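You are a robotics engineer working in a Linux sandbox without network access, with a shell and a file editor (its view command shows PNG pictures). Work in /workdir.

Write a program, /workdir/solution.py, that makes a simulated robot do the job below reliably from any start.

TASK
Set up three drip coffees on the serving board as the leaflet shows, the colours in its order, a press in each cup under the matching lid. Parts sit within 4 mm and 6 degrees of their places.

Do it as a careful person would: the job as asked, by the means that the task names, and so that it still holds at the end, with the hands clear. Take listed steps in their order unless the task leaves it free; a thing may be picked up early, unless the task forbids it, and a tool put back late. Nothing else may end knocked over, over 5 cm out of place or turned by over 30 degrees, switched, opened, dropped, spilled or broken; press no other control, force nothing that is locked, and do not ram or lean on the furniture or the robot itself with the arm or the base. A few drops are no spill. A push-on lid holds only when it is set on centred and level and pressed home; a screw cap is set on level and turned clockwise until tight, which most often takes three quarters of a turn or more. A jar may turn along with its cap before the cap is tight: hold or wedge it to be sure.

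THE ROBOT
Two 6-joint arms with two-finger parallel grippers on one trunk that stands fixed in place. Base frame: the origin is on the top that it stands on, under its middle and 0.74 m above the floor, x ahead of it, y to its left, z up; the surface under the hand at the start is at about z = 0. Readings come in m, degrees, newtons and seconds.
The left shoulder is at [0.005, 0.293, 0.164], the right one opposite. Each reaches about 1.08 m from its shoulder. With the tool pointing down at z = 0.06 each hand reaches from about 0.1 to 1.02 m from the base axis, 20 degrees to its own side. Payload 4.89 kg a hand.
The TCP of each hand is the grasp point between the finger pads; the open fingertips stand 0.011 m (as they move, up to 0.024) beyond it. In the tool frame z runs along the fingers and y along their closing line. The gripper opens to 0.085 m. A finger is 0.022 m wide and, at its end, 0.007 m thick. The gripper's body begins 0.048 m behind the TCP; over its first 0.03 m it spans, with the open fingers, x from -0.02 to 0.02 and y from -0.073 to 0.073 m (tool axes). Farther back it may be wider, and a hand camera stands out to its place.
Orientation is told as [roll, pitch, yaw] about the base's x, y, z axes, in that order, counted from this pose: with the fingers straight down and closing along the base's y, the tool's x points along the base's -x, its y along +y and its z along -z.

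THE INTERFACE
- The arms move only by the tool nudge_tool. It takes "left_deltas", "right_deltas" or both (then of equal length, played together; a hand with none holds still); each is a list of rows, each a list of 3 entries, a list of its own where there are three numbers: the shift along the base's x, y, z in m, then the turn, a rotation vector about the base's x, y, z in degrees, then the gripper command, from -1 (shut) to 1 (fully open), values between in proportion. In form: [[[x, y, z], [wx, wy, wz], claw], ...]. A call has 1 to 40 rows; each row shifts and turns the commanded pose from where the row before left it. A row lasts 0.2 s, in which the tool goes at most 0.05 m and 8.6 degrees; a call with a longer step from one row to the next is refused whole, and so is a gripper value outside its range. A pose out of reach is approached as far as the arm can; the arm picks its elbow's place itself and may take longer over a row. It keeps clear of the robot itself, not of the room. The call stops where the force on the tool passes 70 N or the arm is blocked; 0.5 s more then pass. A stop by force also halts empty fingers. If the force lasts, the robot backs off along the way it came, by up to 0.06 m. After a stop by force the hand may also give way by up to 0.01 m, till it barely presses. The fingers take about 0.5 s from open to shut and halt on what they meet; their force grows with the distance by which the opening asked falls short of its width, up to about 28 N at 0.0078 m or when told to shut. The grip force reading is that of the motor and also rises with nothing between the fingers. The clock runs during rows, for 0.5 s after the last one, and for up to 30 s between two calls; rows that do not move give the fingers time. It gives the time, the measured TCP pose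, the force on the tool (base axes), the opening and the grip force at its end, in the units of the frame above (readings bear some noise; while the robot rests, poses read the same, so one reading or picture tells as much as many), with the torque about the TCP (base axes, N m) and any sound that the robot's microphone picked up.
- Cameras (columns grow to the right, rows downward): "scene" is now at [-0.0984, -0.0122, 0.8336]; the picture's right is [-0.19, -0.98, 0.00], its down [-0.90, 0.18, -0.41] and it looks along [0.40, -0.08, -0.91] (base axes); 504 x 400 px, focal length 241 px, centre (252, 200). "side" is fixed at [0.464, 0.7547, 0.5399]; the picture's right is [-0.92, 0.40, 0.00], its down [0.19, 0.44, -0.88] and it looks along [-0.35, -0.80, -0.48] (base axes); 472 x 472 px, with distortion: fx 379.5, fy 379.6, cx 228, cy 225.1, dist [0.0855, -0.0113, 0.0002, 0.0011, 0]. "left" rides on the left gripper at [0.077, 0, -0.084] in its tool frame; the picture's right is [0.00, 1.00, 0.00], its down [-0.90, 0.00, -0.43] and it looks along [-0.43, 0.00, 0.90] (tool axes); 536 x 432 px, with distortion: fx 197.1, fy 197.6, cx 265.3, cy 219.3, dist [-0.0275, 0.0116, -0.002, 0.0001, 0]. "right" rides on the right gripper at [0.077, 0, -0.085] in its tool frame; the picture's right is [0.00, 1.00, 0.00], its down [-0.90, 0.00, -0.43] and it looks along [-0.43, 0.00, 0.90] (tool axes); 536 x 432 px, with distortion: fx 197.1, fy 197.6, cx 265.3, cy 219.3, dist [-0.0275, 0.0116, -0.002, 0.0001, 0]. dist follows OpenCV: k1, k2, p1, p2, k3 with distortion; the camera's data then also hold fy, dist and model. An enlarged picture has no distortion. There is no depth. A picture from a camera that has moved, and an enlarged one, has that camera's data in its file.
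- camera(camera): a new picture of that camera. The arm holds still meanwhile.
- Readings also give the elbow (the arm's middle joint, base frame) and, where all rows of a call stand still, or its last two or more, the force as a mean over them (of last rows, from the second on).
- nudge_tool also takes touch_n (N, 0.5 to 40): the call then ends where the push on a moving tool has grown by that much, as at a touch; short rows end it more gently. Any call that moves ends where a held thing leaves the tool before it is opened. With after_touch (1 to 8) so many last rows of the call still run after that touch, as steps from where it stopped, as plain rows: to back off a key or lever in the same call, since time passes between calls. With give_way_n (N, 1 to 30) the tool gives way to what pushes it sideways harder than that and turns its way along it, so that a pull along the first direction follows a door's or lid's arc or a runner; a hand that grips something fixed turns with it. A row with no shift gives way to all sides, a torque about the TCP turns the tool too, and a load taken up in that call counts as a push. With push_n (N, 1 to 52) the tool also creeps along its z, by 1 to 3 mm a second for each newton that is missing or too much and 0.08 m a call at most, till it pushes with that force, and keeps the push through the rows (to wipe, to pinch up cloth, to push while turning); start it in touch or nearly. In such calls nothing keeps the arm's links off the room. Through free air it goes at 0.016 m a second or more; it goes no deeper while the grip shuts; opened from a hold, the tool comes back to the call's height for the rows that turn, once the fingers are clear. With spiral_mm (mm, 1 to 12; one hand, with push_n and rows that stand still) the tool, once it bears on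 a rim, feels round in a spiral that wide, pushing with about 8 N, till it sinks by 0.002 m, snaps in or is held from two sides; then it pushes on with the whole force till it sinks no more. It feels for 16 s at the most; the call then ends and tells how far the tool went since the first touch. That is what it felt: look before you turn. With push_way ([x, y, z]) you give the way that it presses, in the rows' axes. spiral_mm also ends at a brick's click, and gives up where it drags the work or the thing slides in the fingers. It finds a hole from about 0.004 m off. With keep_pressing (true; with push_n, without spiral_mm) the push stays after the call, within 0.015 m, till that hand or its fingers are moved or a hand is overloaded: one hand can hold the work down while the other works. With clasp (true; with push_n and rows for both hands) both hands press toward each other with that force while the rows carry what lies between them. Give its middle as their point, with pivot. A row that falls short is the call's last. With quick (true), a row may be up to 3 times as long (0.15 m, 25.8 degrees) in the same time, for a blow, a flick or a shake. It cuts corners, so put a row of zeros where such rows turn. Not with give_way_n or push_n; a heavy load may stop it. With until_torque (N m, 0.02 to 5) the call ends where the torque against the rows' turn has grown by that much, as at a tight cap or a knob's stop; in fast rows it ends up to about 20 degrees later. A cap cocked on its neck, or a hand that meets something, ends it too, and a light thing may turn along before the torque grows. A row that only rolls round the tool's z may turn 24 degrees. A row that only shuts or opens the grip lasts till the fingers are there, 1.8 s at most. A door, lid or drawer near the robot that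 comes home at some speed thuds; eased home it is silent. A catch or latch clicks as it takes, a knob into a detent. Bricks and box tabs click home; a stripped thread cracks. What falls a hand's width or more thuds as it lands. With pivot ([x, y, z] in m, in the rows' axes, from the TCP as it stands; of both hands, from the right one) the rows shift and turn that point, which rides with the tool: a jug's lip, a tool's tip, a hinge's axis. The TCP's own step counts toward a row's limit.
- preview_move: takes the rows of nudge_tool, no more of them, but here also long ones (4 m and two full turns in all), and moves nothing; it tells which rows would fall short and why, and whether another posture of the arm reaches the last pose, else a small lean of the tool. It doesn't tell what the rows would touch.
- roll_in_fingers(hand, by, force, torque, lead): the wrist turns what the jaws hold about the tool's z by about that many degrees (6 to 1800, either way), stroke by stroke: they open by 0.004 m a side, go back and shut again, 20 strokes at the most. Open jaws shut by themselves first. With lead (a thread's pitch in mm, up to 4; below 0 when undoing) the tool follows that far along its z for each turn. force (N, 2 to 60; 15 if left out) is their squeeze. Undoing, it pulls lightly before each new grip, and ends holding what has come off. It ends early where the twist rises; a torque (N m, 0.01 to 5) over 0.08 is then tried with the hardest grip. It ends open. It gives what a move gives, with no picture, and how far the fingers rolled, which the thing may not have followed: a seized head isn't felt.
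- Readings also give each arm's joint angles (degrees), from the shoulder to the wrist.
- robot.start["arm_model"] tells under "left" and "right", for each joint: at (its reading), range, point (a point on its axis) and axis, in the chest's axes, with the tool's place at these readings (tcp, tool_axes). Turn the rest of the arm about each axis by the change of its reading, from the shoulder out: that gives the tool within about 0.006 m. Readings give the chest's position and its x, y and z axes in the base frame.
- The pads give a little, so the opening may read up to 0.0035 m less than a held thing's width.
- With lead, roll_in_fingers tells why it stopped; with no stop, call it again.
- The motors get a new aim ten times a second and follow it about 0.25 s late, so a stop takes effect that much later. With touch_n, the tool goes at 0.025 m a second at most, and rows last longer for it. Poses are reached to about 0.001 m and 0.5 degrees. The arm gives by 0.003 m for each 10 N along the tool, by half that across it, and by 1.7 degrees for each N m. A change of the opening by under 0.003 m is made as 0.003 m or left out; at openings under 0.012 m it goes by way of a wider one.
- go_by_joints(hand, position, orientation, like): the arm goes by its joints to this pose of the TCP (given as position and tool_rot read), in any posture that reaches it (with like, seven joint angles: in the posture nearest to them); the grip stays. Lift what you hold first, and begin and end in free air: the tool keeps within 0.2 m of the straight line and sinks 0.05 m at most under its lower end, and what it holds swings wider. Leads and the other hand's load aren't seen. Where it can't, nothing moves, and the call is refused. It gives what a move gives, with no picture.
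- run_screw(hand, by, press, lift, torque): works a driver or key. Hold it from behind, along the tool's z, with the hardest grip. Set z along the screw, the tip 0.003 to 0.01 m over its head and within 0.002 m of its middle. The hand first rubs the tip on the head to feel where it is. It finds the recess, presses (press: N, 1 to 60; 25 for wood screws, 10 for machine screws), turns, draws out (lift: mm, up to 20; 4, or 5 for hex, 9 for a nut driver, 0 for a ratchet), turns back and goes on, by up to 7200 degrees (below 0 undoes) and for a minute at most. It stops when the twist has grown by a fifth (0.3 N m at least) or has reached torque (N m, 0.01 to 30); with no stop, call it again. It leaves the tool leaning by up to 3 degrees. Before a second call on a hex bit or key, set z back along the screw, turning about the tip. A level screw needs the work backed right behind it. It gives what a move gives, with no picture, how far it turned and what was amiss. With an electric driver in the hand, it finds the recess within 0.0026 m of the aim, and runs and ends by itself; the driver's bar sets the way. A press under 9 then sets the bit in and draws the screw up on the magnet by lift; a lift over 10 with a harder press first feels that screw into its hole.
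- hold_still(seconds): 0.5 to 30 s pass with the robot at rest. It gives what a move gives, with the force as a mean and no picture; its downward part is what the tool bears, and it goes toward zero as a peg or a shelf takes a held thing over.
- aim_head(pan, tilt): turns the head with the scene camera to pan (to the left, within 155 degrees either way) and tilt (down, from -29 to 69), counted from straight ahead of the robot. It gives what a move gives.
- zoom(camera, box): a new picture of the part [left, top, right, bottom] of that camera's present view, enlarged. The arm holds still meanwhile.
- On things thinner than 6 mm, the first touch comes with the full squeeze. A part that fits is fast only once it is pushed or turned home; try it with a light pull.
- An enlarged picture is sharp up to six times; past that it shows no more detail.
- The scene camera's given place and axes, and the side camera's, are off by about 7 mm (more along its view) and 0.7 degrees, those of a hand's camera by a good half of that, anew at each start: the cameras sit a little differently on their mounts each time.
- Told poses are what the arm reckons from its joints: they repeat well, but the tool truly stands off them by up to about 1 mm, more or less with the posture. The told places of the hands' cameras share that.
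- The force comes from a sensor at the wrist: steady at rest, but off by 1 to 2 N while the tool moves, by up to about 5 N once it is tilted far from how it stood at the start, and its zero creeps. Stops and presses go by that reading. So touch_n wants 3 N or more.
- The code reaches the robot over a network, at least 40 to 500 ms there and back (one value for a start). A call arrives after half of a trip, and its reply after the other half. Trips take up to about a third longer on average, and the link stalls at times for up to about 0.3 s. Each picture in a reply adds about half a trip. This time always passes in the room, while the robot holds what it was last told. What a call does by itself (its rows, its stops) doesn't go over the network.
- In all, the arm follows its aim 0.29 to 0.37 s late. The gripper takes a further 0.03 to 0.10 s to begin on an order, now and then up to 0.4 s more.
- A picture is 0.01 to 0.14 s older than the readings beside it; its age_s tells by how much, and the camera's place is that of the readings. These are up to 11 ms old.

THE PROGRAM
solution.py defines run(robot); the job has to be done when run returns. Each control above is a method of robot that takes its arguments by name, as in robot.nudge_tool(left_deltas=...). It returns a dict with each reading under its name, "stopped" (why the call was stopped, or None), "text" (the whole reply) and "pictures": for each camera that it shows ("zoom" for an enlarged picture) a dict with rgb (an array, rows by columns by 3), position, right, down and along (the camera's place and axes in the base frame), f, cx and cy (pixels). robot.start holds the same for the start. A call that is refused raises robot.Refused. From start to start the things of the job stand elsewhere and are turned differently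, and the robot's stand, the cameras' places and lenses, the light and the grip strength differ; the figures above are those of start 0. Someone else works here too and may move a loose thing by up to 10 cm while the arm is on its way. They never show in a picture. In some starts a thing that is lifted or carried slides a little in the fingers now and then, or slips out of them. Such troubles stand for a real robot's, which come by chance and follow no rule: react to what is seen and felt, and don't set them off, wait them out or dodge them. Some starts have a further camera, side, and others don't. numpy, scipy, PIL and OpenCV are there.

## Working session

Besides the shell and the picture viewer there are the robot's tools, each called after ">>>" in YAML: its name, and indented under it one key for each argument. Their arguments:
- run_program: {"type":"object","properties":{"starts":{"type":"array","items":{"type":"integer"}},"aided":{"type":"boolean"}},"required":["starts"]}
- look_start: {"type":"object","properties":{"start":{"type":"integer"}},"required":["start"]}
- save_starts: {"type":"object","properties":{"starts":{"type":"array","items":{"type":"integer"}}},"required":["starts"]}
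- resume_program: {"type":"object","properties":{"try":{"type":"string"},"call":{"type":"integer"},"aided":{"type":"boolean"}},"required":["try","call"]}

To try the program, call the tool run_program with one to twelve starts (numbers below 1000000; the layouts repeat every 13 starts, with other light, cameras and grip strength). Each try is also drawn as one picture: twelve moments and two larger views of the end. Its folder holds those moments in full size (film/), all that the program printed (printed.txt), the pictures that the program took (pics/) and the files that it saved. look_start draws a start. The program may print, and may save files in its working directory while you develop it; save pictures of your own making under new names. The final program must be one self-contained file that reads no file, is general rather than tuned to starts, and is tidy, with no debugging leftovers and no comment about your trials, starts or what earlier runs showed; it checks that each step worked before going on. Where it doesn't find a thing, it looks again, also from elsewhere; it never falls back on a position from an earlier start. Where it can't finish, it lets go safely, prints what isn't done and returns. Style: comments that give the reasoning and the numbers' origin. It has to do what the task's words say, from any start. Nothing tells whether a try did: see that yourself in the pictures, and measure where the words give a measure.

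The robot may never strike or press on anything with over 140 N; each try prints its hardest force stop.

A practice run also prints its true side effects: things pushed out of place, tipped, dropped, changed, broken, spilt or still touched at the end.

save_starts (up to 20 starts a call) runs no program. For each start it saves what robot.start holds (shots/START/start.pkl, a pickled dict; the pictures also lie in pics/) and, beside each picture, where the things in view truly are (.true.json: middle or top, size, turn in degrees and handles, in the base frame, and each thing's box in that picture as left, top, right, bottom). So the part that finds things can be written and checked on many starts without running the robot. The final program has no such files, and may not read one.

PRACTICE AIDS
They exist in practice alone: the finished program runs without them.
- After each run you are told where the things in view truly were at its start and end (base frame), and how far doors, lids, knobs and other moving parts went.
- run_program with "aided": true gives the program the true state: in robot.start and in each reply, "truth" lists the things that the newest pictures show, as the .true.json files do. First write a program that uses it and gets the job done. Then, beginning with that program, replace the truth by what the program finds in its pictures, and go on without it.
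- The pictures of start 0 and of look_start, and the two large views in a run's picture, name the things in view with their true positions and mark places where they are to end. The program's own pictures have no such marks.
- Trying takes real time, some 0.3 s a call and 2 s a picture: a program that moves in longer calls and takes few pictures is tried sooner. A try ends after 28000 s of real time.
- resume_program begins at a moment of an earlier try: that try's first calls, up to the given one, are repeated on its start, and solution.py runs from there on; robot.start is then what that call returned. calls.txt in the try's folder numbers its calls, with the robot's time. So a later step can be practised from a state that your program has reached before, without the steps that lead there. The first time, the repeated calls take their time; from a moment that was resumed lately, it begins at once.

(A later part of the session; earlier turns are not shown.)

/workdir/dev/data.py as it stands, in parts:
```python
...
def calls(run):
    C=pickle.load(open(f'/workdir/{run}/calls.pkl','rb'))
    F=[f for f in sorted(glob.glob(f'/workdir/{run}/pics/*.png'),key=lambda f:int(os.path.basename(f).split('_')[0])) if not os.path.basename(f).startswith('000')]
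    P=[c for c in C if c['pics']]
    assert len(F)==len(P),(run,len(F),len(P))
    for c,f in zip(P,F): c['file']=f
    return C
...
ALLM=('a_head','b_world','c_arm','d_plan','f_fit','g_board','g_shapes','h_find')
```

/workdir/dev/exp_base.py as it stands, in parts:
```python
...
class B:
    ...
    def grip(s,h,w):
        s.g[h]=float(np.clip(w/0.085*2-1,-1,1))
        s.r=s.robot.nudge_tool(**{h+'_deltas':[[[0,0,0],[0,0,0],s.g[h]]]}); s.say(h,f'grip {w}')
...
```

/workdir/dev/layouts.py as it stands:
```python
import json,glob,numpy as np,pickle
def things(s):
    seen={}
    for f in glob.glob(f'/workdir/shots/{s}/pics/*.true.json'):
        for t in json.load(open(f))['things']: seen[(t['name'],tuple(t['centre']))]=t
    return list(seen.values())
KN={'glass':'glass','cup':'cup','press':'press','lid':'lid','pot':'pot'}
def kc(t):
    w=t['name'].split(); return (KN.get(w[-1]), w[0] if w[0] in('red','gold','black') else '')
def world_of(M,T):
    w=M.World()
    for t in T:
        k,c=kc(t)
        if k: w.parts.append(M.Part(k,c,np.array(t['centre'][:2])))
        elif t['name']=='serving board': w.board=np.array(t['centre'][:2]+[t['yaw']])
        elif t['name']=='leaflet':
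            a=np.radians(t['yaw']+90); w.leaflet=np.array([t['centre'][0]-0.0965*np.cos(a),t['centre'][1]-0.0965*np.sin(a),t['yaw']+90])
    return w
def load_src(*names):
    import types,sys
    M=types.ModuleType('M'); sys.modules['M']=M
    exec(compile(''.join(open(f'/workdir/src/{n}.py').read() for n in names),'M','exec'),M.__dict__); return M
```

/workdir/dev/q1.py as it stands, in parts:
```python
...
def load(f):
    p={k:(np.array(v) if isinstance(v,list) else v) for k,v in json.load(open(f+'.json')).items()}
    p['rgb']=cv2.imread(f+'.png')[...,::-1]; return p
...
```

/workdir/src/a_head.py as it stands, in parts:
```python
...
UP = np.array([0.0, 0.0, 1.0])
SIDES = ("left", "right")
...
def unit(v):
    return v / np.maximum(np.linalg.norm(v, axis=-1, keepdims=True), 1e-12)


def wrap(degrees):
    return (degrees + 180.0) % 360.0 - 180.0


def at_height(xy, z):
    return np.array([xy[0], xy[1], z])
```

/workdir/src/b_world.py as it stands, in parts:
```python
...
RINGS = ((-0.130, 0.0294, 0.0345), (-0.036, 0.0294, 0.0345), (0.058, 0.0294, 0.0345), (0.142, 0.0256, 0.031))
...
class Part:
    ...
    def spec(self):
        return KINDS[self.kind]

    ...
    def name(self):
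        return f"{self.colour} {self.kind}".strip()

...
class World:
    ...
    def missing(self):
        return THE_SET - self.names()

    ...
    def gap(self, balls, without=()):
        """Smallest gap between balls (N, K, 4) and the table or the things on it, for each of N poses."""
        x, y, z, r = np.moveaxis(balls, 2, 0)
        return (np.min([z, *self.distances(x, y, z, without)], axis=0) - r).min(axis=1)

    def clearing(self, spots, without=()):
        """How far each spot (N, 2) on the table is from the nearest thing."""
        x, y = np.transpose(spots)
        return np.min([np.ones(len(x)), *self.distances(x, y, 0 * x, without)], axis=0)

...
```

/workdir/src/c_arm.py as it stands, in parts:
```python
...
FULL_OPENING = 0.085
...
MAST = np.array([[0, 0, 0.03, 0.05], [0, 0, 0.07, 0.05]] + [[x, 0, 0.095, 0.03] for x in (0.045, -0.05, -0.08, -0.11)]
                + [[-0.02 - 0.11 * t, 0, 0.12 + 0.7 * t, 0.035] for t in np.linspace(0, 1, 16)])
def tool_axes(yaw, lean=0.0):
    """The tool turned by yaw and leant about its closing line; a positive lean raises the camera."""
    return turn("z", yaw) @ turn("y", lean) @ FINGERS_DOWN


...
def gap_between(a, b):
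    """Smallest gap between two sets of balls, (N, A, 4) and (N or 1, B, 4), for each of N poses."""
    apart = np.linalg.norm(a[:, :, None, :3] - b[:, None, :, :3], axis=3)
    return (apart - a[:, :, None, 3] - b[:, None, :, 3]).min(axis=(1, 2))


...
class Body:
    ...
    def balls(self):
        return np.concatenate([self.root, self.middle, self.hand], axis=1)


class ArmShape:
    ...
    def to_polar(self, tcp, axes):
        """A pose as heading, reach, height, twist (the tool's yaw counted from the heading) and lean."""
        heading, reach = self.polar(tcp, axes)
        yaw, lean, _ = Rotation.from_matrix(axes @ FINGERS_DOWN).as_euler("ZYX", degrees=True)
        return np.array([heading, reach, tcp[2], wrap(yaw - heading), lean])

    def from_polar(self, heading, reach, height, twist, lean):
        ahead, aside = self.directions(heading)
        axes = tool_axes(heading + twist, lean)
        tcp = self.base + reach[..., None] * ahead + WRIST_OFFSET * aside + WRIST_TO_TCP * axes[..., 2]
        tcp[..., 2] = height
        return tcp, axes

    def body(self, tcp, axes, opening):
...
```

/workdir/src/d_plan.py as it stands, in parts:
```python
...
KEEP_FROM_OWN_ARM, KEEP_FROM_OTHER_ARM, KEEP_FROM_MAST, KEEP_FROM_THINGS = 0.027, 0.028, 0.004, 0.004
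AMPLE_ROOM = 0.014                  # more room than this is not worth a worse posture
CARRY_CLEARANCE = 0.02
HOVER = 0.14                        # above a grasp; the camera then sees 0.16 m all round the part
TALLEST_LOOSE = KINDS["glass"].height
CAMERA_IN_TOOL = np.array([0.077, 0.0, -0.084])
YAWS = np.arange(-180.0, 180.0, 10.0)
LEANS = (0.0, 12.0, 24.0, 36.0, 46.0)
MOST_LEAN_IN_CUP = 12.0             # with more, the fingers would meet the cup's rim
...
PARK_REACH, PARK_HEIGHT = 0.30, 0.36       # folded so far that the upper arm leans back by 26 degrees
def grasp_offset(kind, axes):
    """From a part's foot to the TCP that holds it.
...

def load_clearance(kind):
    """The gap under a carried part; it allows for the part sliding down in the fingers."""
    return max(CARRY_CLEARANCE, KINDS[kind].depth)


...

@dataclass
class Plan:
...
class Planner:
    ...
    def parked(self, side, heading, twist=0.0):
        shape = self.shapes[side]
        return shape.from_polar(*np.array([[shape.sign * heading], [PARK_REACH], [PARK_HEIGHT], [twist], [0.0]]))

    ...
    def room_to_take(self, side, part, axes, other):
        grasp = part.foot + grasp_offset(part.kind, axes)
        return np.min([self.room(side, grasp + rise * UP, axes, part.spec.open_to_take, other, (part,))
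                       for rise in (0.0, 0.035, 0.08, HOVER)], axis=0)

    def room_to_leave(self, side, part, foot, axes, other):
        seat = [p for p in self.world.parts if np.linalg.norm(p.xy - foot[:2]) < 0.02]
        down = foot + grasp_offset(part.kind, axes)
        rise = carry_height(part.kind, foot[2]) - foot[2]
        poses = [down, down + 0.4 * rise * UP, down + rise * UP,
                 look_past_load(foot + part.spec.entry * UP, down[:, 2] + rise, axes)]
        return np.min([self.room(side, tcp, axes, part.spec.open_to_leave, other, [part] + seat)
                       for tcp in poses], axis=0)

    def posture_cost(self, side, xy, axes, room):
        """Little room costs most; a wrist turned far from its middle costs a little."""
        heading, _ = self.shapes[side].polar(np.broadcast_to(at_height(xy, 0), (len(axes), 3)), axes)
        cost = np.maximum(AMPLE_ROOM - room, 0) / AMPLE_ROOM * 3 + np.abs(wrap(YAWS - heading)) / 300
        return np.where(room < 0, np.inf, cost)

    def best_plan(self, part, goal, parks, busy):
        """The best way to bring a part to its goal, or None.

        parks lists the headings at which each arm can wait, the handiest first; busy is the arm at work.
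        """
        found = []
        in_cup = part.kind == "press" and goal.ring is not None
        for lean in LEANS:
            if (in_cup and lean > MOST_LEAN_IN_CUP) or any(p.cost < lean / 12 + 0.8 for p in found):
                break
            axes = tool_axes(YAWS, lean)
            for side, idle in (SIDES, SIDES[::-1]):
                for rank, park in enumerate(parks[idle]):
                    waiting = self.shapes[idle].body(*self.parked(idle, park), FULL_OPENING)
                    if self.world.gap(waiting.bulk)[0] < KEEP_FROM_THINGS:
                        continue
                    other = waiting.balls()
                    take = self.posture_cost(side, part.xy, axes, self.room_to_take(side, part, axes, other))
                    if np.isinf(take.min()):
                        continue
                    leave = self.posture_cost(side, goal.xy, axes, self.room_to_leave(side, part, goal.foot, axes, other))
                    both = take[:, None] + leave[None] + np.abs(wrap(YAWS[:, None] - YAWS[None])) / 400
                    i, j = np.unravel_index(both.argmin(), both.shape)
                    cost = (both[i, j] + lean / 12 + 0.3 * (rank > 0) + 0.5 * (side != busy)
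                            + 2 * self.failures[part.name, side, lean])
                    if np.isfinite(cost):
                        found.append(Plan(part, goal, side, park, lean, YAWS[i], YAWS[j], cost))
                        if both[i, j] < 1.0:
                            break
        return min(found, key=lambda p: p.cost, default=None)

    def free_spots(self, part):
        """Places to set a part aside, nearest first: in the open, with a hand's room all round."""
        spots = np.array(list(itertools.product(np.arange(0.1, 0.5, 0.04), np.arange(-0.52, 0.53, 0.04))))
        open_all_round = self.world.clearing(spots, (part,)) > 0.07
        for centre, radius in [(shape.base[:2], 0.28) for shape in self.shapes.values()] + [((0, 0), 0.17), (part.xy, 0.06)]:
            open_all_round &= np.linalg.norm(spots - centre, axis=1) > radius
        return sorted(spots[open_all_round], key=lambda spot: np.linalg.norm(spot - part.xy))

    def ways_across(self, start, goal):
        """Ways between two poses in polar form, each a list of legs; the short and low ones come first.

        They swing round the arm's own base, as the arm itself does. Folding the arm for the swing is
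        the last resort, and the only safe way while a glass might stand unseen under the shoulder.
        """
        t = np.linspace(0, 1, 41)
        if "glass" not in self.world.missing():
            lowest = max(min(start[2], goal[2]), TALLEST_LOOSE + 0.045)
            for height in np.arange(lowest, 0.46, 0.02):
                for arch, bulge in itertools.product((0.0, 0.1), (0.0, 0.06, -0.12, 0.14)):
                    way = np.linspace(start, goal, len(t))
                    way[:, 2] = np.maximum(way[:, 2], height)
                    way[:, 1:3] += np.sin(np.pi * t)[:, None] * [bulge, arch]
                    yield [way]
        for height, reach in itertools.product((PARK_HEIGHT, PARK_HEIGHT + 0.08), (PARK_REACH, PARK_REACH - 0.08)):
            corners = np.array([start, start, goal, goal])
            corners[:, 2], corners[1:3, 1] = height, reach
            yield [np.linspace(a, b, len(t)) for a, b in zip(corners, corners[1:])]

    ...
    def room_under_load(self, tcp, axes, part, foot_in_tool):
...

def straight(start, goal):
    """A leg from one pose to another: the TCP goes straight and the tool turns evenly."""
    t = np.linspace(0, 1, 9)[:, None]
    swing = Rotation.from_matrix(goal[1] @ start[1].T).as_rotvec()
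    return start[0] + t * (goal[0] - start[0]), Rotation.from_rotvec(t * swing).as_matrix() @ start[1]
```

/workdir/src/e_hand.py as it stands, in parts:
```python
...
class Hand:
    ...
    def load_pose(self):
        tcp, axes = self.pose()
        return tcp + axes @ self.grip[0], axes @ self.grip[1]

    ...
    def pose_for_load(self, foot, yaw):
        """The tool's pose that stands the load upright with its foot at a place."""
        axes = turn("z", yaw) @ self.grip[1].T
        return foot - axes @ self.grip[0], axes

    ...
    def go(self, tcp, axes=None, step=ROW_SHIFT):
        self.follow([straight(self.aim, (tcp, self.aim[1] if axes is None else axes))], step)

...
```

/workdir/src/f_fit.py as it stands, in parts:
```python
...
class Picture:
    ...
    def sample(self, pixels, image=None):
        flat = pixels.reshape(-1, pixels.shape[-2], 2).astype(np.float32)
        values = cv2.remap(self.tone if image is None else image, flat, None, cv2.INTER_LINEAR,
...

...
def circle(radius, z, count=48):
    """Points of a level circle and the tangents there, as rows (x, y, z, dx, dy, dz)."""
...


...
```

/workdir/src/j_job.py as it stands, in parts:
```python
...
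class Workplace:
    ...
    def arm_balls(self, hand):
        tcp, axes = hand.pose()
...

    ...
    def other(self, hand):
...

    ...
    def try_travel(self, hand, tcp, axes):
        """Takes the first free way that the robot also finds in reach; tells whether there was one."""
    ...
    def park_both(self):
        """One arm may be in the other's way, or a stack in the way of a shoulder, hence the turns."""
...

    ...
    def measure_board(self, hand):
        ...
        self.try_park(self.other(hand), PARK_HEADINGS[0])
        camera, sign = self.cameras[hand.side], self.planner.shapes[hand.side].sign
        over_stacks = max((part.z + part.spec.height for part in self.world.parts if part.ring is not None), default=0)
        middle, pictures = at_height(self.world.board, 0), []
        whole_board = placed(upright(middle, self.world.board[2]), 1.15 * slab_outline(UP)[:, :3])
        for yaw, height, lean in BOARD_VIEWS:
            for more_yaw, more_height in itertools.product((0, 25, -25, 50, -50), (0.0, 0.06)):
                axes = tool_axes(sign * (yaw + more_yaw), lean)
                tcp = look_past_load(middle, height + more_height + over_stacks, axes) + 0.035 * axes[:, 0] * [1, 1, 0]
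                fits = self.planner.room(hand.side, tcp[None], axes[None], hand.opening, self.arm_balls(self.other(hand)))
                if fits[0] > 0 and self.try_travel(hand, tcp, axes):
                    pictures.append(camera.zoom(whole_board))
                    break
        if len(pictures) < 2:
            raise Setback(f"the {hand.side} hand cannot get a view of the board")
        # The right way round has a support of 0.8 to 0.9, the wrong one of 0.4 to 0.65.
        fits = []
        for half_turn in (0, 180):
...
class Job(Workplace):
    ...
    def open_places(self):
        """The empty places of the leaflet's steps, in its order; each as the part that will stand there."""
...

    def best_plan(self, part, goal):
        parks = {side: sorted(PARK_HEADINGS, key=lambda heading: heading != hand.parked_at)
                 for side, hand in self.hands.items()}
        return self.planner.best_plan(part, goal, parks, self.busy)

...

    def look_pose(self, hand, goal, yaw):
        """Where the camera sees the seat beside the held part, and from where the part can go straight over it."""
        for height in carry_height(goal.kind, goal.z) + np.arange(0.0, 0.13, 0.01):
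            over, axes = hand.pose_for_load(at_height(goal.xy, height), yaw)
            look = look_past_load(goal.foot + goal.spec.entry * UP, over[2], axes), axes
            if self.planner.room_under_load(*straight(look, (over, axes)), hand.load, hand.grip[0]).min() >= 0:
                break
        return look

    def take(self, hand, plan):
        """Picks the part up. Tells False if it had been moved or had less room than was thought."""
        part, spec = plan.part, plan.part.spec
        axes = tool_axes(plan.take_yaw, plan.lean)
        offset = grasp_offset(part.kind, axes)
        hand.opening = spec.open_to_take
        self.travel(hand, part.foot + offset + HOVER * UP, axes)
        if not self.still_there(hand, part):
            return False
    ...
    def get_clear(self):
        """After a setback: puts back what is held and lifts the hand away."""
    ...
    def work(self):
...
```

```bash
cd /workdir && for r in 017_start1 019_start1 017_start3 019_start0; do python - <<E
import sys; sys.path.insert(0,'dev')
from data import *
print('$r',[(c['reply'][k[:-7]+'_grip_width'],c['reply'][k[:-7]+'_finger_force']) for c in calls('runs/$r') if c['tag'][:2]==('set_opening','take') for k in c['args'] if 'deltas' in k][:14])
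E
done; grep "PLAN pot" runs/019_start[14]/log.txt; cat dev/plan_test.py
```

```text
017_start1 [(0.0583, 22.7), (0.058, 22.3), (0.0583, 22.3), (0.0564, 22.3), (0.0583, 23.1), (0.0583, 22.7)]
019_start1 [(0.0567, 22.7), (0.058, 22.4), (0.0583, 22.8), (0.0595, 23.1), (0.0595, 22.6), (0.0583, 23.0), (0.058, 22.8), (0.0121, 22.5), (0.0115, 23.0), (0.0115, 23.2), (0.0115, 22.8), (0.0136, 23.1), (0.0139, 22.5), (0.0136, 22.3)]
017_start3 [(0.0581, 26.1), (0.0567, 26.6), (0.0581, 26.6), (0.0591, 26.4), (0.0589, 26.7), (0.0575, 25.9), (0.0119, 27.0), (0.0119, 26.4), (0.0119, 27.3), (0.0116, 26.2), (0.014, 26.5), (0.0135, 26.7), (0.014, 26.2), (0.0505, 26.3)]
019_start0 [(0.058, 27.6), (0.0576, 28.2), (0.0583, 27.4), (0.059, 27.7), (0.0598, 28.0), (0.0598, 28.0), (0.0115, 27.4), (0.0115, 27.1), (0.0119, 27.3), (0.0137, 28.2), (0.014, 27.2), (0.014, 27.8), (0.0515, 28.1)]
runs/019_start1/log.txt:[334] PLAN pot [ 0.307  -0.0698] -> 3 [0.1389 0.2184] right park 150.0 lean 0.0 40.0 50.0 3.1
runs/019_start1/log.txt:[368] PLAN pot [ 0.3059 -0.0835] -> 3 [0.1389 0.2184] right park 150.0 lean 24.0 40.0 40.0 5.3
runs/019_start1/log.txt:[404] PLAN pot [ 0.3071 -0.0841] -> 3 [0.1389 0.2184] right park 150.0 lean 0.0 40.0 50.0 5.4
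runs/019_start1/log.txt:[413] PLAN pot [ 0.3101 -0.1262] -> 3 [0.1389 0.2184] right park 150.0 lean 0.0 30.0 50.0 5.1
runs/019_start1/log.txt:[447] PLAN pot [ 0.318  -0.1422] -> 3 [0.1389 0.2184] right park 150.0 lean 24.0 30.0 40.0 7.3
runs/019_start4/log.txt:[276] PLAN pot [0.2804 0.1614] -> 3 [0.1767 0.2468] right park 150.0 lean 0.0 60.0 120.0 4.0
runs/019_start4/log.txt:[312] PLAN pot [0.2892 0.1574] -> 3 [0.1767 0.2468] right park 150.0 lean 12.0 50.0 30.0 4.2
runs/019_start4/log.txt:[350] PLAN pot [0.2853 0.1548] -> 3 [0.1767 0.2468] right park 150.0 lean 24.0 50.0 30.0 4.6
runs/019_start4/log.txt:[386] PLAN pot [0.2885 0.1549] -> 3 [0.1767 0.2468] right park 150.0 lean 0.0 60.0 120.0 5.5
import sys,time; sys.path.insert(0,'/workdir/dev')
from layouts import *
M=load_src('a_head','b_world','c_arm','d_plan')
for s in range(13):
    w=world_of(M,things(s)); am=pickle.load(open(f'shots/{s}/start.pkl','rb'))['arm_model']
    P=M.Planner(w,{h:M.ArmShape(h,am[h]) for h in M.SIDES}); busy='left'; out=[]; t0=time.time()
    for kind in M.KINDS:
        for i,p in enumerate([p for p in w.parts if p.kind==kind]):
            ring=3 if kind=='pot' else i
            foot=M.at_height(w.ring_xy(ring),p.spec.seat_z)
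            pl=P.plans(p,foot,{h:M.PARK_HEADINGS for h in M.SIDES},busy)
            if not pl: out.append(f'{kind}{p.xy}:NONE')
            else:
                q=pl[0]; busy=q.side
                if q.cost>1.5 or q.lean: out.append(f'{kind}{p.xy}:{q.side[0]} p{q.park:.0f} l{q.lean:.0f} c{q.cost:.1f}')
            p.xy=foot[:2]; p.z=foot[2]; p.ring=ring
    print(s,f'{time.time()-t0:.0f}s',' | '.join(out))
```

```bash
cd /workdir && cat > dev/mock.py <<'E'
"""Runs the job's planning on a kinematic stand-in for the robot, with the true places for vision."""
import sys,time,copy; sys.path.insert(0,'/workdir/dev')
from data import *
from layouts import things,world_of
from multiprocessing import Pool
from scipy.spatial.transform import Rotation as R
np.set_printoptions(precision=3,suppress=True,linewidth=200)
M=load_src(*ALLM,'e_hand','i_camera','j_job')
class Robot:
    Refused=RuntimeError
    def __init__(s,st): s.start=st; s.r={k:v for k,v in st.items() if k!='pictures'}; s.r.update(stopped=None,text=''); s.rows=0; s.held=None
    def preview_move(s,**k): return dict(text='')
    def nudge_tool(s,touch_n=None,**k):
        (name,rows),=k.items(); h=name[:-7]; r=s.r=dict(s.r)
        for sh,sw,g in rows:
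            r[h+'_position']=np.array(r[h+'_position'])+sh
            r[h+'_tool_rot']=(R.from_rotvec(sw,degrees=True)*R.from_euler('xyz',r[h+'_tool_rot'],degrees=True)).as_euler('xyz',degrees=True)
            o=(g+1)/2*0.085; p=s.job.plan
            r[h+'_grip_width']=max(o,p.part.spec.width) if p and p.side==h else o
        s.rows+=len(rows); return r
class Job(M.Job):
    def survey(s): s.park_both()
    def still_there(s,h,p): return True
    def locate(s,h,p,w): return True
    def locate_seat(s,h,g): return g.xy
    def locate_load(s,h): return True
    def inspect(s): s.park_both()
    def lower_load(s,hand,goal,yaw):
        over=hand.pose_for_load(M.at_height(goal.xy,hand.load_pose()[0][2]),yaw); hand.go(*over); hand.go(*hand.pose_for_load(goal.foot,yaw)); return True
    def next_plan(s):
        p=M.Job.next_plan(s); s.log.append(p); return p
def random_world(seed):
    rng=np.random.default_rng(seed); w=world_of(M,things(seed%13)); parts=w.parts; w.parts=[]
    w.board=w.board+rng.normal(size=3)*[0.01,0.02,3]
    for p in parts:
        for _ in range(1000):
            xy=p.xy+rng.uniform(-1,1,2)*0.07
            if w.clearing([xy])[0]>p.spec.blocks[0][0]+0.03 and min(np.linalg.norm(xy-b) for b in ((0.005,0.293),(0.005,-0.293)))>0.125 and np.linalg.norm(xy)>0.11 and 0<xy[0]<0.53: break
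        p.xy=xy; w.parts.append(p)
    return w
def one(seed):
    st=pickle.load(open(f'/workdir/shots/{seed%13}/start.pkl','rb')); rb=Robot(st); j=rb.job=Job(rb); j.log=[]
    w=world_of(M,things(seed)) if seed<13 else random_world(seed)
    j.world.parts,j.world.board,j.world.leaflet=w.parts,w.board,w.leaflet; j.order=['gold','black','red']; out=[]; t0=time.time()
    for k in range(6):
        try: j.get_clear(); j.work(); break
        except M.Setback as e: out.append(f'{e} ({j.plan.part.name if j.plan else ""}{" held" if j.hands[j.busy].load else ""})')
    return f'{seed} {"ok" if not j.open_places() else "FAIL"} moves {j.moves} rows {rb.rows} t {time.time()-t0:.0f} leans {[int(p.lean) for p in j.log]} {out}',j if __name__!='__main__' else None
if __name__=='__main__':
    with Pool(2) as p:
        for r,_ in p.imap(one,eval(sys.argv[1])): print(r,flush=True)
E
export OMP_NUM_THREADS=1 OPENBLAS_NUM_THREADS=1; time python dev/mock.py "range(13)"
```

```text
0 ok moves 15 rows 1341 t 26 leans [0, 0, 0, 0, 0, 36, 36, 0, 0, 12, 0, 12, 0, 24, 24] ['there is no free way for the left hand (black cup held)', 'there is no free way for the left hand (black lid)']
1 FAIL moves 19 rows 1930 t 70 leans [0, 0, 36, 0, 0, 0, 0, 0, 36, 0, 0, 0, 0, 0, 24, 0, 24, 0, 24] ['there is no free way for the right hand (pot held)', 'there is no free way for the right hand (pot held)', 'there is no free way for the right hand (pot held)', 'there is no free way for the right hand (pot held)', 'there is no free way for the right hand (pot held)', 'there is no free way for the right hand (pot held)']
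2 ok moves 18 rows 1380 t 46 leans [0, 12, 12, 0, 24, 24, 0, 0, 0, 12, 0, 0, 36, 0, 0, 0, 0, 24] ['there is no free way for the right hand (glass)', 'there is no free way for the right hand (glass)', 'there is no free way for the right hand (glass)', 'there is no free way for the right hand (glass)']
3 ok moves 14 rows 1287 t 14 leans [0, 0, 12, 0, 0, 0, 0, 12, 36, 0, 0, 0, 0, 12] []
4 FAIL moves 18 rows 1945 t 57 leans [0, 0, 12, 0, 0, 0, 0, 0, 0, 0, 12, 36, 12, 24, 12, 24, 12, 24] ['there is no free way for the right hand (pot held)', 'there is no free way for the right hand (pot held)', 'there is no free way for the right hand (pot held)', 'there is no free way for the right hand (pot held)', 'there is no free way for the right hand (pot held)', 'there is no free way for the right hand (pot held)']
5 ok moves 14 rows 1180 t 12 leans [0, 0, 12, 0, 0, 0, 0, 0, 36, 0, 0, 0, 0, 24] []
6 ok moves 13 rows 999 t 12 leans [0, 0, 24, 0, 0, 12, 0, 0, 12, 0, 0, 0, 24] []
7 FAIL moves 6 rows 209 t 126 leans [0, 0, 12, 12, 0, 24] ['there is no free way for the left hand (glass)', 'the other arm cannot get out of the way (glass)', 'the other arm cannot get out of the way (glass)', 'there is no free way for the left hand (glass)', 'there is no free way for the left hand (glass)', 'there is no free way for the left hand (glass)']
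8 ok moves 14 rows 1206 t 14 leans [0, 0, 36, 0, 0, 12, 0, 12, 36, 0, 0, 0, 24, 24] []
9 ok moves 13 rows 1162 t 10 leans [0, 0, 24, 0, 0, 12, 0, 0, 12, 0, 0, 0, 24] []
10 ok moves 13 rows 1103 t 14 leans [0, 12, 24, 0, 0, 0, 0, 0, 0, 0, 0, 36, 24] []
11 ok moves 13 rows 1148 t 14 leans [0, 36, 36, 0, 0, 0, 0, 0, 0, 0, 0, 12, 24] []
12 ok moves 14 rows 1100 t 11 leans [0, 0, 0, 0, 0, 0, 0, 0, 24, 0, 0, 0, 0, 24] []
real	3m53.539s
user	6m55.457s
sys	0m6.077s
```

```bash
cd /workdir && cat > /tmp/c.py <<'E'
import sys; sys.path.insert(0,'/workdir/dev')
from mock import *
import mock
def why(j,side,tcp,axes,opening,other,without=(),load=None):
    P=j.planner; b=P.shapes[side].body(tcp,axes,opening); balls=b.balls()
    d=dict(reach=b.reached*2-1.0,own=M.gap_between(b.hand,b.root)-M.KEEP_FROM_OWN_ARM,mast=M.gap_between(balls,M.MAST[None])-M.KEEP_FROM_MAST,other=M.gap_between(balls,other)-M.KEEP_FROM_OTHER_ARM,grip=j.world.gap(b.grip,without),bulk=j.world.gap(b.bulk)-M.KEEP_FROM_THINGS)
    if load: d['load']=P.room_under_load(tcp,axes,*load)
    return {k:np.round(v*(1000 if k!='reach' else 1)).astype(int).tolist() for k,v in d.items() if v.min()<(0.02 if k=='grip' else 0.002)}
class Stop(Exception): pass
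def tt(s,hand,tcp,axes):
    r=M.Job.try_travel(s,hand,tcp,axes)
    if not r:
        sh=s.planner.shapes[hand.side]; o=s.arm_balls(s.other(hand)); load=(hand.load,hand.grip[0]) if hand.load else None
        print('FAIL',hand.side,'load',hand.load and hand.load.name,'other at',s.other(hand).parked_at,sh.to_polar(*hand.aim),'->',sh.to_polar(tcp,axes),tcp)
        for nm_,(t,a) in (('start',hand.aim),('goal',(tcp,axes))):
            up=np.arange(0,0.25,0.04)[:,None]*M.UP
            print('   ',nm_,why(s,hand.side,t+up,np.repeat(a[None],len(up),0),max(hand.opening,hand.width),o,[hand.load],load))
        s.nf=getattr(s,'nf',0)+1
        if s.nf>=int(sys.argv[2]): raise Stop
    return r
Job.try_travel=tt
for s in eval(sys.argv[1]):
    print('==',s)
    try: mock.one(s)
    except Stop: pass
E
export OMP_NUM_THREADS=1 OPENBLAS_NUM_THREADS=1; (python /tmp/c.py "[1,4,2]" 1 > /tmp/o1 &  python /tmp/c.py "[7,0]" 3 >/tmp/o2; wait); cat /tmp/o1 /tmp/o2
```

```text
== 1
FAIL right load pot other at 150.0 [36.644  0.406  0.076  3.356  0.   ] -> [ 68.592   0.697   0.223 -18.592   0.   ] [0.19  0.278 0.223]
    start {'load': [-84, -44, -4, 36, 64, 86, 114]}
    goal {'reach': [1, 1, 1, 1, 1, 1, -1], 'other': [-50, -72, -75, -75, -71, -83, -95]}
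== 4
FAIL right load pot other at 150.0 [56.315  0.658  0.077 -6.315 12.   ] -> [ 60.983   0.786   0.224 -30.983  12.   ] [0.28  0.307 0.224]
    start {'load': [-84, -44, -4, 26, 39, 67, 94]}
    goal {'reach': [1, 1, 1, -1, -1, -1, -1], 'other': [-25, -43, -49, -53, -52, -63, -85]}
== 2
FAIL right load None other at 150.0 [-120.      0.3     0.36    0.      0.  ] -> [75.249  0.67   0.208 -5.249  0.   ] [0.101 0.262 0.208]
    start {}
    goal {'other': [23, 8, 1, 1, 1, -4, -18]}
== 7
FAIL left load None other at None [ 5.383  0.639  0.239 -5.483  0.   ] -> [120.     0.3    0.36   0.     0.  ] [0.026 0.747 0.36 ]
    start {'grip': [-12, -12, -12, -12, -12, -12, -12], 'bulk': [-21, -21, -21, -21, -21, -21, -21]}
    goal {}
FAIL left load None other at 120.0 [ 5.383  0.639  0.239 -5.483  0.   ] -> [120.     0.3    0.36   0.     0.  ] [0.026 0.747 0.36 ]
    start {'grip': [-12, -12, -12, -12, -12, -12, -12], 'bulk': [-21, -21, -21, -21, -21, -21, -21]}
    goal {}
FAIL left load None other at 120.0 [ 5.383  0.639  0.239 -5.483  0.   ] -> [150.     0.3    0.36   0.     0.  ] [-0.133  0.686  0.36 ]
    start {'grip': [-12, -12, -12, -12, -12, -12, -12], 'bulk': [-21, -21, -21, -21, -21, -21, -21]}
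    goal {}
== 0
FAIL left load black cup other at 120.0 [-30.312   0.248   0.087 -39.688  36.   ] -> [-54.819   0.85    0.233  -5.181  36.   ] [ 0.369 -0.229  0.233]
    start {'load': [-76, -36, 4, 44, 84, 124, 164]}
    goal {'reach': [-1, -1, -1, -1, -1, -1, -1], 'other': [-11, -19, -16, -4, 0, -26, -39]}
FAIL left load black cup other at 150.0 [-30.312   0.248   0.087 -39.688  36.   ] -> [-54.819   0.85    0.233  -5.181  36.   ] [ 0.369 -0.229  0.233]
    start {'load': [-76, -36, 4, 44, 84, 124, 164]}
    goal {'reach': [-1, -1, -1, -1, -1, -1, -1]}
FAIL left load black cup other at 80.0 [-30.312   0.248   0.087 -39.688  36.   ] -> [-54.819   0.85    0.233  -5.181  36.   ] [ 0.369 -0.229  0.233]
    start {'load': [-76, -36, 4, 44, 84, 124, 164]}
    goal {'reach': [-1, -1, -1, -1, -1, -1, -1]}
```

```bash
cd /workdir && python - <<'E'
def sub(p,a,b,n=1):
    s=open(p).read(); assert s.count(a)>=1,(p,a); open(p,'w').write(s.replace(a,b) if n==0 else s.replace(a,b,n))
def between(p,a,b,new):
    s=open(p).read(); i=s.index(a); j=s.index(b,i) if b else len(s); open(p,'w').write(s[:i]+new+s[j:])
p='src/d_plan.py'
between(p,'def load_clearance','@dataclass','''def foot_in_tool(kind, lean):
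    axes = tool_axes(0.0, lean)
    return -grasp_offset(kind, axes) @ axes


def look_past_load(goal, foot, tcp, axes):
    """The TCP moved back from over a seat until the held part no longer hides that from the camera."""
    radius, top = goal.spec.blocks[0]
    camera, toward_camera = tcp + axes @ CAMERA_IN_TOOL, unit(axes[..., 0] * [1, 1, 0])
    out, over_seat = ((camera - foot) * toward_camera).sum(axis=-1), camera[..., 2] - goal.z - goal.spec.entry
    shadow = np.max([out + (radius + 0.004 - out) * over_seat / (camera[..., 2] - foot[2] - z) for z in (0, top)], axis=0)
    return tcp - np.maximum(shadow + RINGS[0][2], 0)[..., None] * toward_camera


''')
between(p,'    def room_to_leave','    def posture_cost','''    def room_under_load(self, tcp, axes, part, foot, keep):
        """As room, for the held part; foot is its place in the tool frame. It may slide down on the way."""
        lowest = tcp + axes @ foot - max(part.spec.depth - keep, 0) * UP
        points = lowest[:, None] + np.vstack([circle(part.spec.blocks[0][0], 0, 8)[:, :3], np.zeros(3)])
        gap = self.world.gap(np.pad(points, ((0, 0), (0, 0), (0, 1))), [part])
        return np.minimum(gap, lowest[:, 2] - TALLEST_LOOSE) - keep      # a glass may have been moved anywhere

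    def approach(self, part, goal, axes, foot):
        """For N postures of the tool: the TCP that looks at the seat and the TCP over it, as low as they can be."""
        look, over = np.full((2, len(axes), 3), np.nan)
        for height in max(TALLEST_LOOSE, goal.z + goal.spec.entry) + CARRY_CLEARANCE + np.arange(0.003, 0.15, 0.01):
            left = np.isnan(look[:, 0])
            over[left] = at_height(goal.xy, height) - axes[left] @ foot
            back = look_past_load(goal, at_height(goal.xy, height), over[left], axes[left])
            room = [self.room_under_load(back + t * (over[left] - back), axes[left], part, foot, 0.008) for t in (0, 0.5, 1)]
            look[left] = np.where(np.min(room, axis=0)[:, None] >= 0, back, np.nan)
            if not np.isnan(look).any():
                break
        return np.where(np.isnan(look), over, look), over

    def room_to_leave(self, side, part, goal, axes, look, over, other):
        seat = [p for p in self.world.parts if np.linalg.norm(p.xy - goal.xy) < 0.02]
        down = goal.foot + grasp_offset(part.kind, axes)
        return np.min([self.room(side, tcp, axes, part.spec.open_to_leave, other, [part] + seat)
                       for tcp in (down, 0.7 * down + 0.3 * over, 0.3 * down + 0.7 * over, over, look)], axis=0)

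''')
between(p,'    def best_plan','    def free_spots','''    def best_plan(self, part, goal, parks, busy):
        """The best way to bring a part to its goal, or None.

        parks lists the headings at which each arm can wait, the handiest first; busy is the arm at work.
        """
        found = []
        in_cup = part.kind == "press" and goal.ring is not None
        for lean in LEANS:
            if (in_cup and lean > MOST_LEAN_IN_CUP) or any(p.cost < lean / 12 + 0.8 for p in found):
                break
            axes, foot = tool_axes(YAWS, lean), foot_in_tool(part.kind, lean)
            look, over = self.approach(part, goal, axes, foot)
            for side, idle in (SIDES, SIDES[::-1]):
                for rank, park in enumerate(parks[idle]):
                    waiting = self.shapes[idle].body(*self.parked(idle, park), FULL_OPENING)
                    if self.world.gap(waiting.bulk)[0] < KEEP_FROM_THINGS:
                        continue
                    other = waiting.balls()
                    take = self.posture_cost(side, part.xy, axes, self.room_to_take(side, part, axes, other))
                    if np.isinf(take.min()):
                        continue
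                    leave = self.posture_cost(side, goal.xy, axes, self.room_to_leave(side, part, goal, axes, look, over, other))
                    both = take[:, None] + leave[None] + np.abs(wrap(YAWS[:, None] - YAWS[None])) / 400
                    i, j = np.unravel_index(both.argmin(), both.shape)
                    cost = (both[i, j] + lean / 12 + 0.3 * (rank > 0) + 0.5 * (side != busy)
                            + 2 * self.failures[part.name, side, lean])
                    if cost >= min((p.cost for p in found), default=np.inf):
                        continue
                    ends = (part.foot - axes[i] @ foot, axes[i]), (look[j], axes[j])
                    if next(self.routes(side, *ends, part.spec.width, other, (part, foot)), None):
                        found.append(Plan(part, goal, side, park, lean, YAWS[i], YAWS[j], cost))
                        if both[i, j] < 1.0:
                            break
        return min(found, key=lambda p: p.cost, default=None)

''')
between(p,'    def ways_across','def straight','''    def plain_ways(self, start, goal):
        """Ways between two poses in polar form, each a list of legs; the short and low ones come first.

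        They swing round the arm's own base, as the arm itself does. Folding the arm for the swing is
        the only safe way while a glass might stand unseen under the shoulder.
        """
        t = np.linspace(0, 1, LEG_POSES)
        if "glass" not in self.world.missing():
            for height in np.arange(max(min(start[2], goal[2]), LOWEST_WAY), 0.46, 0.02):
                for arch, bulge in itertools.product((0.0, 0.1), (0.0, 0.06, -0.12, 0.14)):
                    way = np.linspace(start, goal, len(t))
                    way[:, 2] = np.maximum(way[:, 2], height)
                    way[:, 1:3] += np.sin(np.pi * t)[:, None] * [bulge, arch]
                    yield [way]
        for height, reach in itertools.product((PARK_HEIGHT, PARK_HEIGHT + 0.08), (PARK_REACH, PARK_REACH - 0.08)):
            corners = np.array([start, start, goal, goal])
            corners[:, 2], corners[1:3, 1] = height, reach
            yield legs_through(corners)

    def detours(self, start, goal, room):
        """As plain_ways, for tight spots: by way of two poses out of a random sample. room judges poses."""
        if "glass" in self.world.missing():
            return
        random = np.random.default_rng(0)
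        sides = []
        for end in (start, goal):
            column = end + np.outer(np.arange(0.0, 0.3, 0.01), [0, 0, 1, 0, 0])
            column = column[(room(column) >= 0) & (column[:, 2] >= LOWEST_WAY)]
            if not len(column):
                return
            posts = column[0] + random.uniform(-1, 1, (80, 5)) * [35, 0.25, 0.1, 30, 0] + [0, 0, 0.07, 0, 0]
            posts = np.vstack([column[0], posts[(room(posts) >= 0) & (posts[:, 2] >= LOWEST_WAY)]])
            sides.append([(column[0], post) for post in posts if room(np.linspace(column[0], post, 21)).min() >= 0])
        choices = [np.array([*first, *second[::-1]]) for first, second in itertools.product(*sides)]
        choices.sort(key=lambda corners: np.linalg.norm(np.diff(corners, axis=0) * [0.01, 1, 1, 0.002, 0], axis=1).sum())
        yield from map(legs_through, choices[::len(choices) // 150 + 1])

    def routes(self, side, start, goal, opening, other, load=None):
        """The free ways from one pose to another, each as legs: up, across, down.

        load is the held part and its foot's place in the tool frame.
        """
        shape, without = self.shapes[side], [load[0]] if load else []

        def room_across(tcp, axes):
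            room = self.room(side, tcp, axes, opening, other, without, CARRY_CLEARANCE)
            return np.minimum(room, self.room_under_load(tcp, axes, *load, CARRY_CLEARANCE)) if load else room

        ends = shape.to_polar(*start), shape.to_polar(*goal)
        detours = self.detours(*ends, lambda poses: room_across(*shape.from_polar(*poses.T)) - 0.001)
        for way in itertools.chain(self.plain_ways(*ends), detours):
            tcp, axes = shape.from_polar(*np.vstack(way).T)
            # What the ends differ by from the polar form (a slight roll) is blended in along the way.
            t = np.linspace(0, 1, len(tcp))
            for weight, end, index in ((1 - t, start, 0), (t, goal, -1)):
                rest = Rotation.from_matrix(axes[index].T @ end[1]).as_rotvec()
                axes = axes @ Rotation.from_rotvec(weight[:, None] * rest).as_matrix()
                tcp[:, :2] += weight[:, None] * (end[0] - tcp[index])[:2]
            room = room_across(tcp, axes)
            # A high way may lead out of a tight spot, if it gets no tighter than that.
            tight = np.clip(room[0] - 0.002, -0.03, 0) if tcp[:, 2].min() > 0.3 else 0
            down = straight((tcp[-1], axes[-1]), goal)
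            if room.min() >= tight and self.room(side, *down, opening, other, without).min() > -0.004:
                yield [straight(start, (tcp[0], axes[0])), *zip(np.split(tcp, len(way)), np.split(axes, len(way))), down]


def legs_through(corners):
    return [np.linspace(a, b, LEG_POSES) for a, b in zip(corners, corners[1:])]


''')
sub(p,'CARRY_CLEARANCE = 0.02\n','CARRY_CLEARANCE = 0.018             # at speed the arm cuts curves by a few mm\n')
sub(p,'CAMERA_IN_TOOL = ','LOWEST_WAY = TALLEST_LOOSE + 0.045  # for the TCP, which the fingertips stand up to 24 mm beyond\nLEG_POSES = 41                      # so many are checked along a leg, 2 to 3 cm apart\nCAMERA_IN_TOOL = ')
j='src/j_job.py'
between(j,'    def look_pose','    def take(','''    def look_pose(self, hand, goal, yaw):
        """Where the camera sees the seat beside the held part, and from where the part can go straight over it."""
        _, axes = hand.pose_for_load(goal.foot, yaw)
        look, _ = self.planner.approach(hand.load, goal, axes[None], hand.grip[0])
        return look[0], axes

''')
sub(j,'''                tcp = look_past_load(middle, height + more_height + over_stacks, axes) + 0.035 * axes[:, 0] * [1, 1, 0]
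''','''                # The tool points 4 cm past the board's middle, so that the fingers hide little of it.
                tcp = middle + (height + more_height + over_stacks) / axes[2, 2] * axes[:, 2] - 0.042 * axes[:, 0] * [1, 1, 0]
''')
E
python - <<'E'
import sys; sys.path.insert(0,'/workdir/dev')
from data import *
M=load_src(*ALLM)
for h,l in ((0.16,0),(0.27,15)):
    a=M.tool_axes(0,l); cam=a@M.CAMERA_IN_TOOL; al=a[:,2]
    d=(0-h-cam[2])/al[2]; print(-d*al-cam+0.035*a[:,0]*[1,1,0], h/a[2,2]*a[:,2]-0.042*a[:,0]*[1,1,0])
E
cat > /tmp/fix7.py <<'E'
import re
s=open('/workdir/dev/mock.py').read()
s=s.replace("j.log=[]\n","j.log=[]; j.park_both()\n"); open('/workdir/dev/mock.py','w').write(s)
E
python /tmp/fix7.py; export OMP_NUM_THREADS=1 OPENBLAS_NUM_THREADS=1; time python dev/mock.py "range(13)"
```

```text
[0.042 0.    0.16 ] [ 0.042 -0.     0.16 ]
[0.11825514 0.         0.27      ] [ 0.11291517 -0.          0.27      ]
0 ok moves 13 rows 1138 t 20 leans [0, 0, 0, 0, 0, 36, 0, 0, 12, 0, 12, 0, 24] []
1 ok moves 14 rows 1112 t 22 leans [0, 0, 36, 0, 0, 0, 0, 0, 36, 0, 0, 0, 0, 0] []
2 ok moves 14 rows 1192 t 19 leans [0, 0, 12, 0, 0, 12, 0, 0, 36, 0, 0, 0, 0, 24] []
3 ok moves 14 rows 1283 t 20 leans [0, 0, 12, 0, 0, 0, 0, 12, 36, 0, 0, 0, 0, 12] []
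4 ok moves 13 rows 1039 t 34 leans [0, 0, 12, 0, 0, 0, 0, 0, 0, 0, 12, 36, 12] []
5 ok moves 14 rows 1184 t 17 leans [0, 0, 12, 0, 0, 0, 0, 0, 36, 0, 0, 0, 0, 0] []
6 ok moves 13 rows 994 t 16 leans [0, 0, 24, 0, 0, 12, 0, 0, 12, 0, 0, 0, 24] []
7 ok moves 13 rows 1126 t 16 leans [0, 0, 0, 0, 0, 0, 0, 0, 12, 0, 0, 24, 0] []
8 ok moves 14 rows 1193 t 23 leans [0, 0, 36, 0, 0, 12, 0, 12, 36, 0, 0, 0, 24, 0] []
9 ok moves 13 rows 1164 t 16 leans [0, 0, 24, 0, 0, 12, 0, 0, 12, 0, 0, 0, 24] []
10 ok moves 13 rows 1103 t 21 leans [0, 12, 24, 0, 0, 0, 0, 0, 0, 0, 0, 36, 0] []
11 ok moves 13 rows 1139 t 21 leans [0, 36, 36, 0, 0, 0, 0, 0, 0, 0, 0, 12, 24] []
12 ok moves 14 rows 1111 t 17 leans [0, 0, 0, 0, 0, 0, 0, 0, 24, 0, 0, 0, 0, 0] []
real	2m16.401s
user	4m19.675s
sys	0m1.098s
```

```bash
cd /workdir && export OMP_NUM_THREADS=1 OPENBLAS_NUM_THREADS=1; time timeout 570 python dev/mock.py "range(13,39)" | cut -c1-420
```

```text
13 ok moves 14 rows 1113 t 21 leans [0, 0, 0, 0, 0, 36, 0, 0, 24, 0, 0, 12, 12, 0] []
14 FAIL moves 14 rows 716 t 52 leans [0, 12, 12, 0, 0, 0, 0, 0] ['neither hand can get at the press ()', 'neither hand can get at the press ()', 'neither hand can get at the press ()', 'neither hand can get at the press ()', 'neither hand can get at the press ()', 'neither hand can get at the press ()']
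15 FAIL moves 14 rows 782 t 64 leans [0, 24, 36, 0, 0, 0, 0, 0] ['neither hand can get at the press ()', 'neither hand can get at the press ()', 'neither hand can get at the press ()', 'neither hand can get at the press ()', 'neither hand can get at the press ()', 'neither hand can get at the press ()']
16 ok moves 13 rows 1146 t 18 leans [0, 0, 12, 0, 0, 0, 0, 12, 12, 0, 0, 0, 12] []
17 ok moves 13 rows 1077 t 36 leans [0, 0, 24, 0, 0, 0, 0, 0, 0, 0, 0, 36, 0] []
18 FAIL moves 14 rows 697 t 52 leans [0, 0, 12, 0, 0, 0, 0, 12] ['neither hand can get at the press ()', 'neither hand can get at the press ()', 'neither hand can get at the press ()', 'neither hand can get at the press ()', 'neither hand can get at the press ()', 'neither hand can get at the press ()']
19 ok moves 13 rows 1099 t 19 leans [0, 0, 36, 0, 0, 0, 0, 0, 12, 0, 0, 0, 0] []
20 ok moves 14 rows 1082 t 19 leans [0, 0, 0, 0, 0, 12, 0, 12, 24, 0, 0, 0, 24, 0] []
21 FAIL moves 8 rows 246 t 54 leans [0, 0] ['neither hand can get at the glass ()', 'neither hand can get at the glass ()', 'neither hand can get at the glass ()', 'neither hand can get at the glass ()', 'neither hand can get at the glass ()', 'neither hand can get at the glass ()']
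22 ok moves 13 rows 1147 t 30 leans [0, 0, 24, 0, 0, 0, 0, 0, 12, 0, 0, 0, 24] []
23 ok moves 13 rows 1169 t 39 leans [24, 24, 24, 0, 0, 0, 0, 0, 12, 0, 0, 24, 0] []
24 FAIL moves 8 rows 244 t 52 leans [0, 24] ['neither hand can get at the glass ()', 'neither hand can get at the glass ()', 'neither hand can get at the glass ()', 'neither hand can get at the glass ()', 'neither hand can get at the glass ()', 'neither hand can get at the glass ()']
25 ok moves 13 rows 1064 t 18 leans [0, 0, 0, 0, 0, 0, 0, 0, 12, 0, 0, 0, 0] []
26 ok moves 13 rows 1229 t 14 leans [0, 0, 0, 0, 0, 12, 0, 0, 0, 0, 0, 12, 46] []
27 ok moves 14 rows 1219 t 72 leans [0, 12, 46, 0, 0, 0, 0, 0, 24, 0, 0, 0, 0, 0] []
28 FAIL moves 14 rows 767 t 66 leans [0, 36, 46, 0, 0, 12, 0, 0] ['neither hand can get at the press ()', 'neither hand can get at the press ()', 'neither hand can get at the press ()', 'neither hand can get at the press ()', 'neither hand can get at the press ()', 'neither hand can get at the press ()']
29 ok moves 14 rows 1087 t 18 leans [0, 0, 12, 0, 0, 0, 0, 0, 24, 0, 0, 0, 0, 36] []
30 ok moves 13 rows 1090 t 32 leans [0, 0, 12, 0, 0, 0, 0, 0, 0, 0, 12, 24, 12] []
31 ok moves 14 rows 1213 t 20 leans [0, 0, 36, 0, 0, 0, 0, 0, 24, 0, 0, 0, 0, 24] []
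32 ok moves 13 rows 986 t 16 leans [0, 0, 12, 0, 0, 0, 0, 0, 12, 0, 0, 0, 24] []
33 ok moves 13 rows 1138 t 21 leans [0, 0, 0, 0, 0, 0, 0, 0, 12, 0, 0, 24, 0] []
34 ok moves 14 rows 1132 t 20 leans [0, 0, 24, 0, 0, 12, 0, 12, 46, 0, 0, 0, 12, 24] []
35 ok moves 13 rows 1211 t 68 leans [0, 0, 12, 0, 0, 0, 0, 0, 12, 0, 0, 0, 0] []
36 ok moves 13 rows 1017 t 29 leans [0, 24, 36, 0, 0, 0, 0, 0, 0, 0, 0, 12, 0] []
37 FAIL moves 8 rows 241 t 52 leans [0, 36] ['neither hand can get at the glass ()', 'neither hand can get at the glass ()', 'neither hand can get at the glass ()', 'neither hand can get at the glass ()', 'neither hand can get at the glass ()', 'neither hand can get at the glass ()']
38 ok moves 14 rows 1116 t 19 leans [0, 0, 24, 0, 0, 0, 0, 0, 36, 0, 0, 0, 0, 0] []
real	7m44.443s
user	14m53.851s
sys	0m8.755s
```

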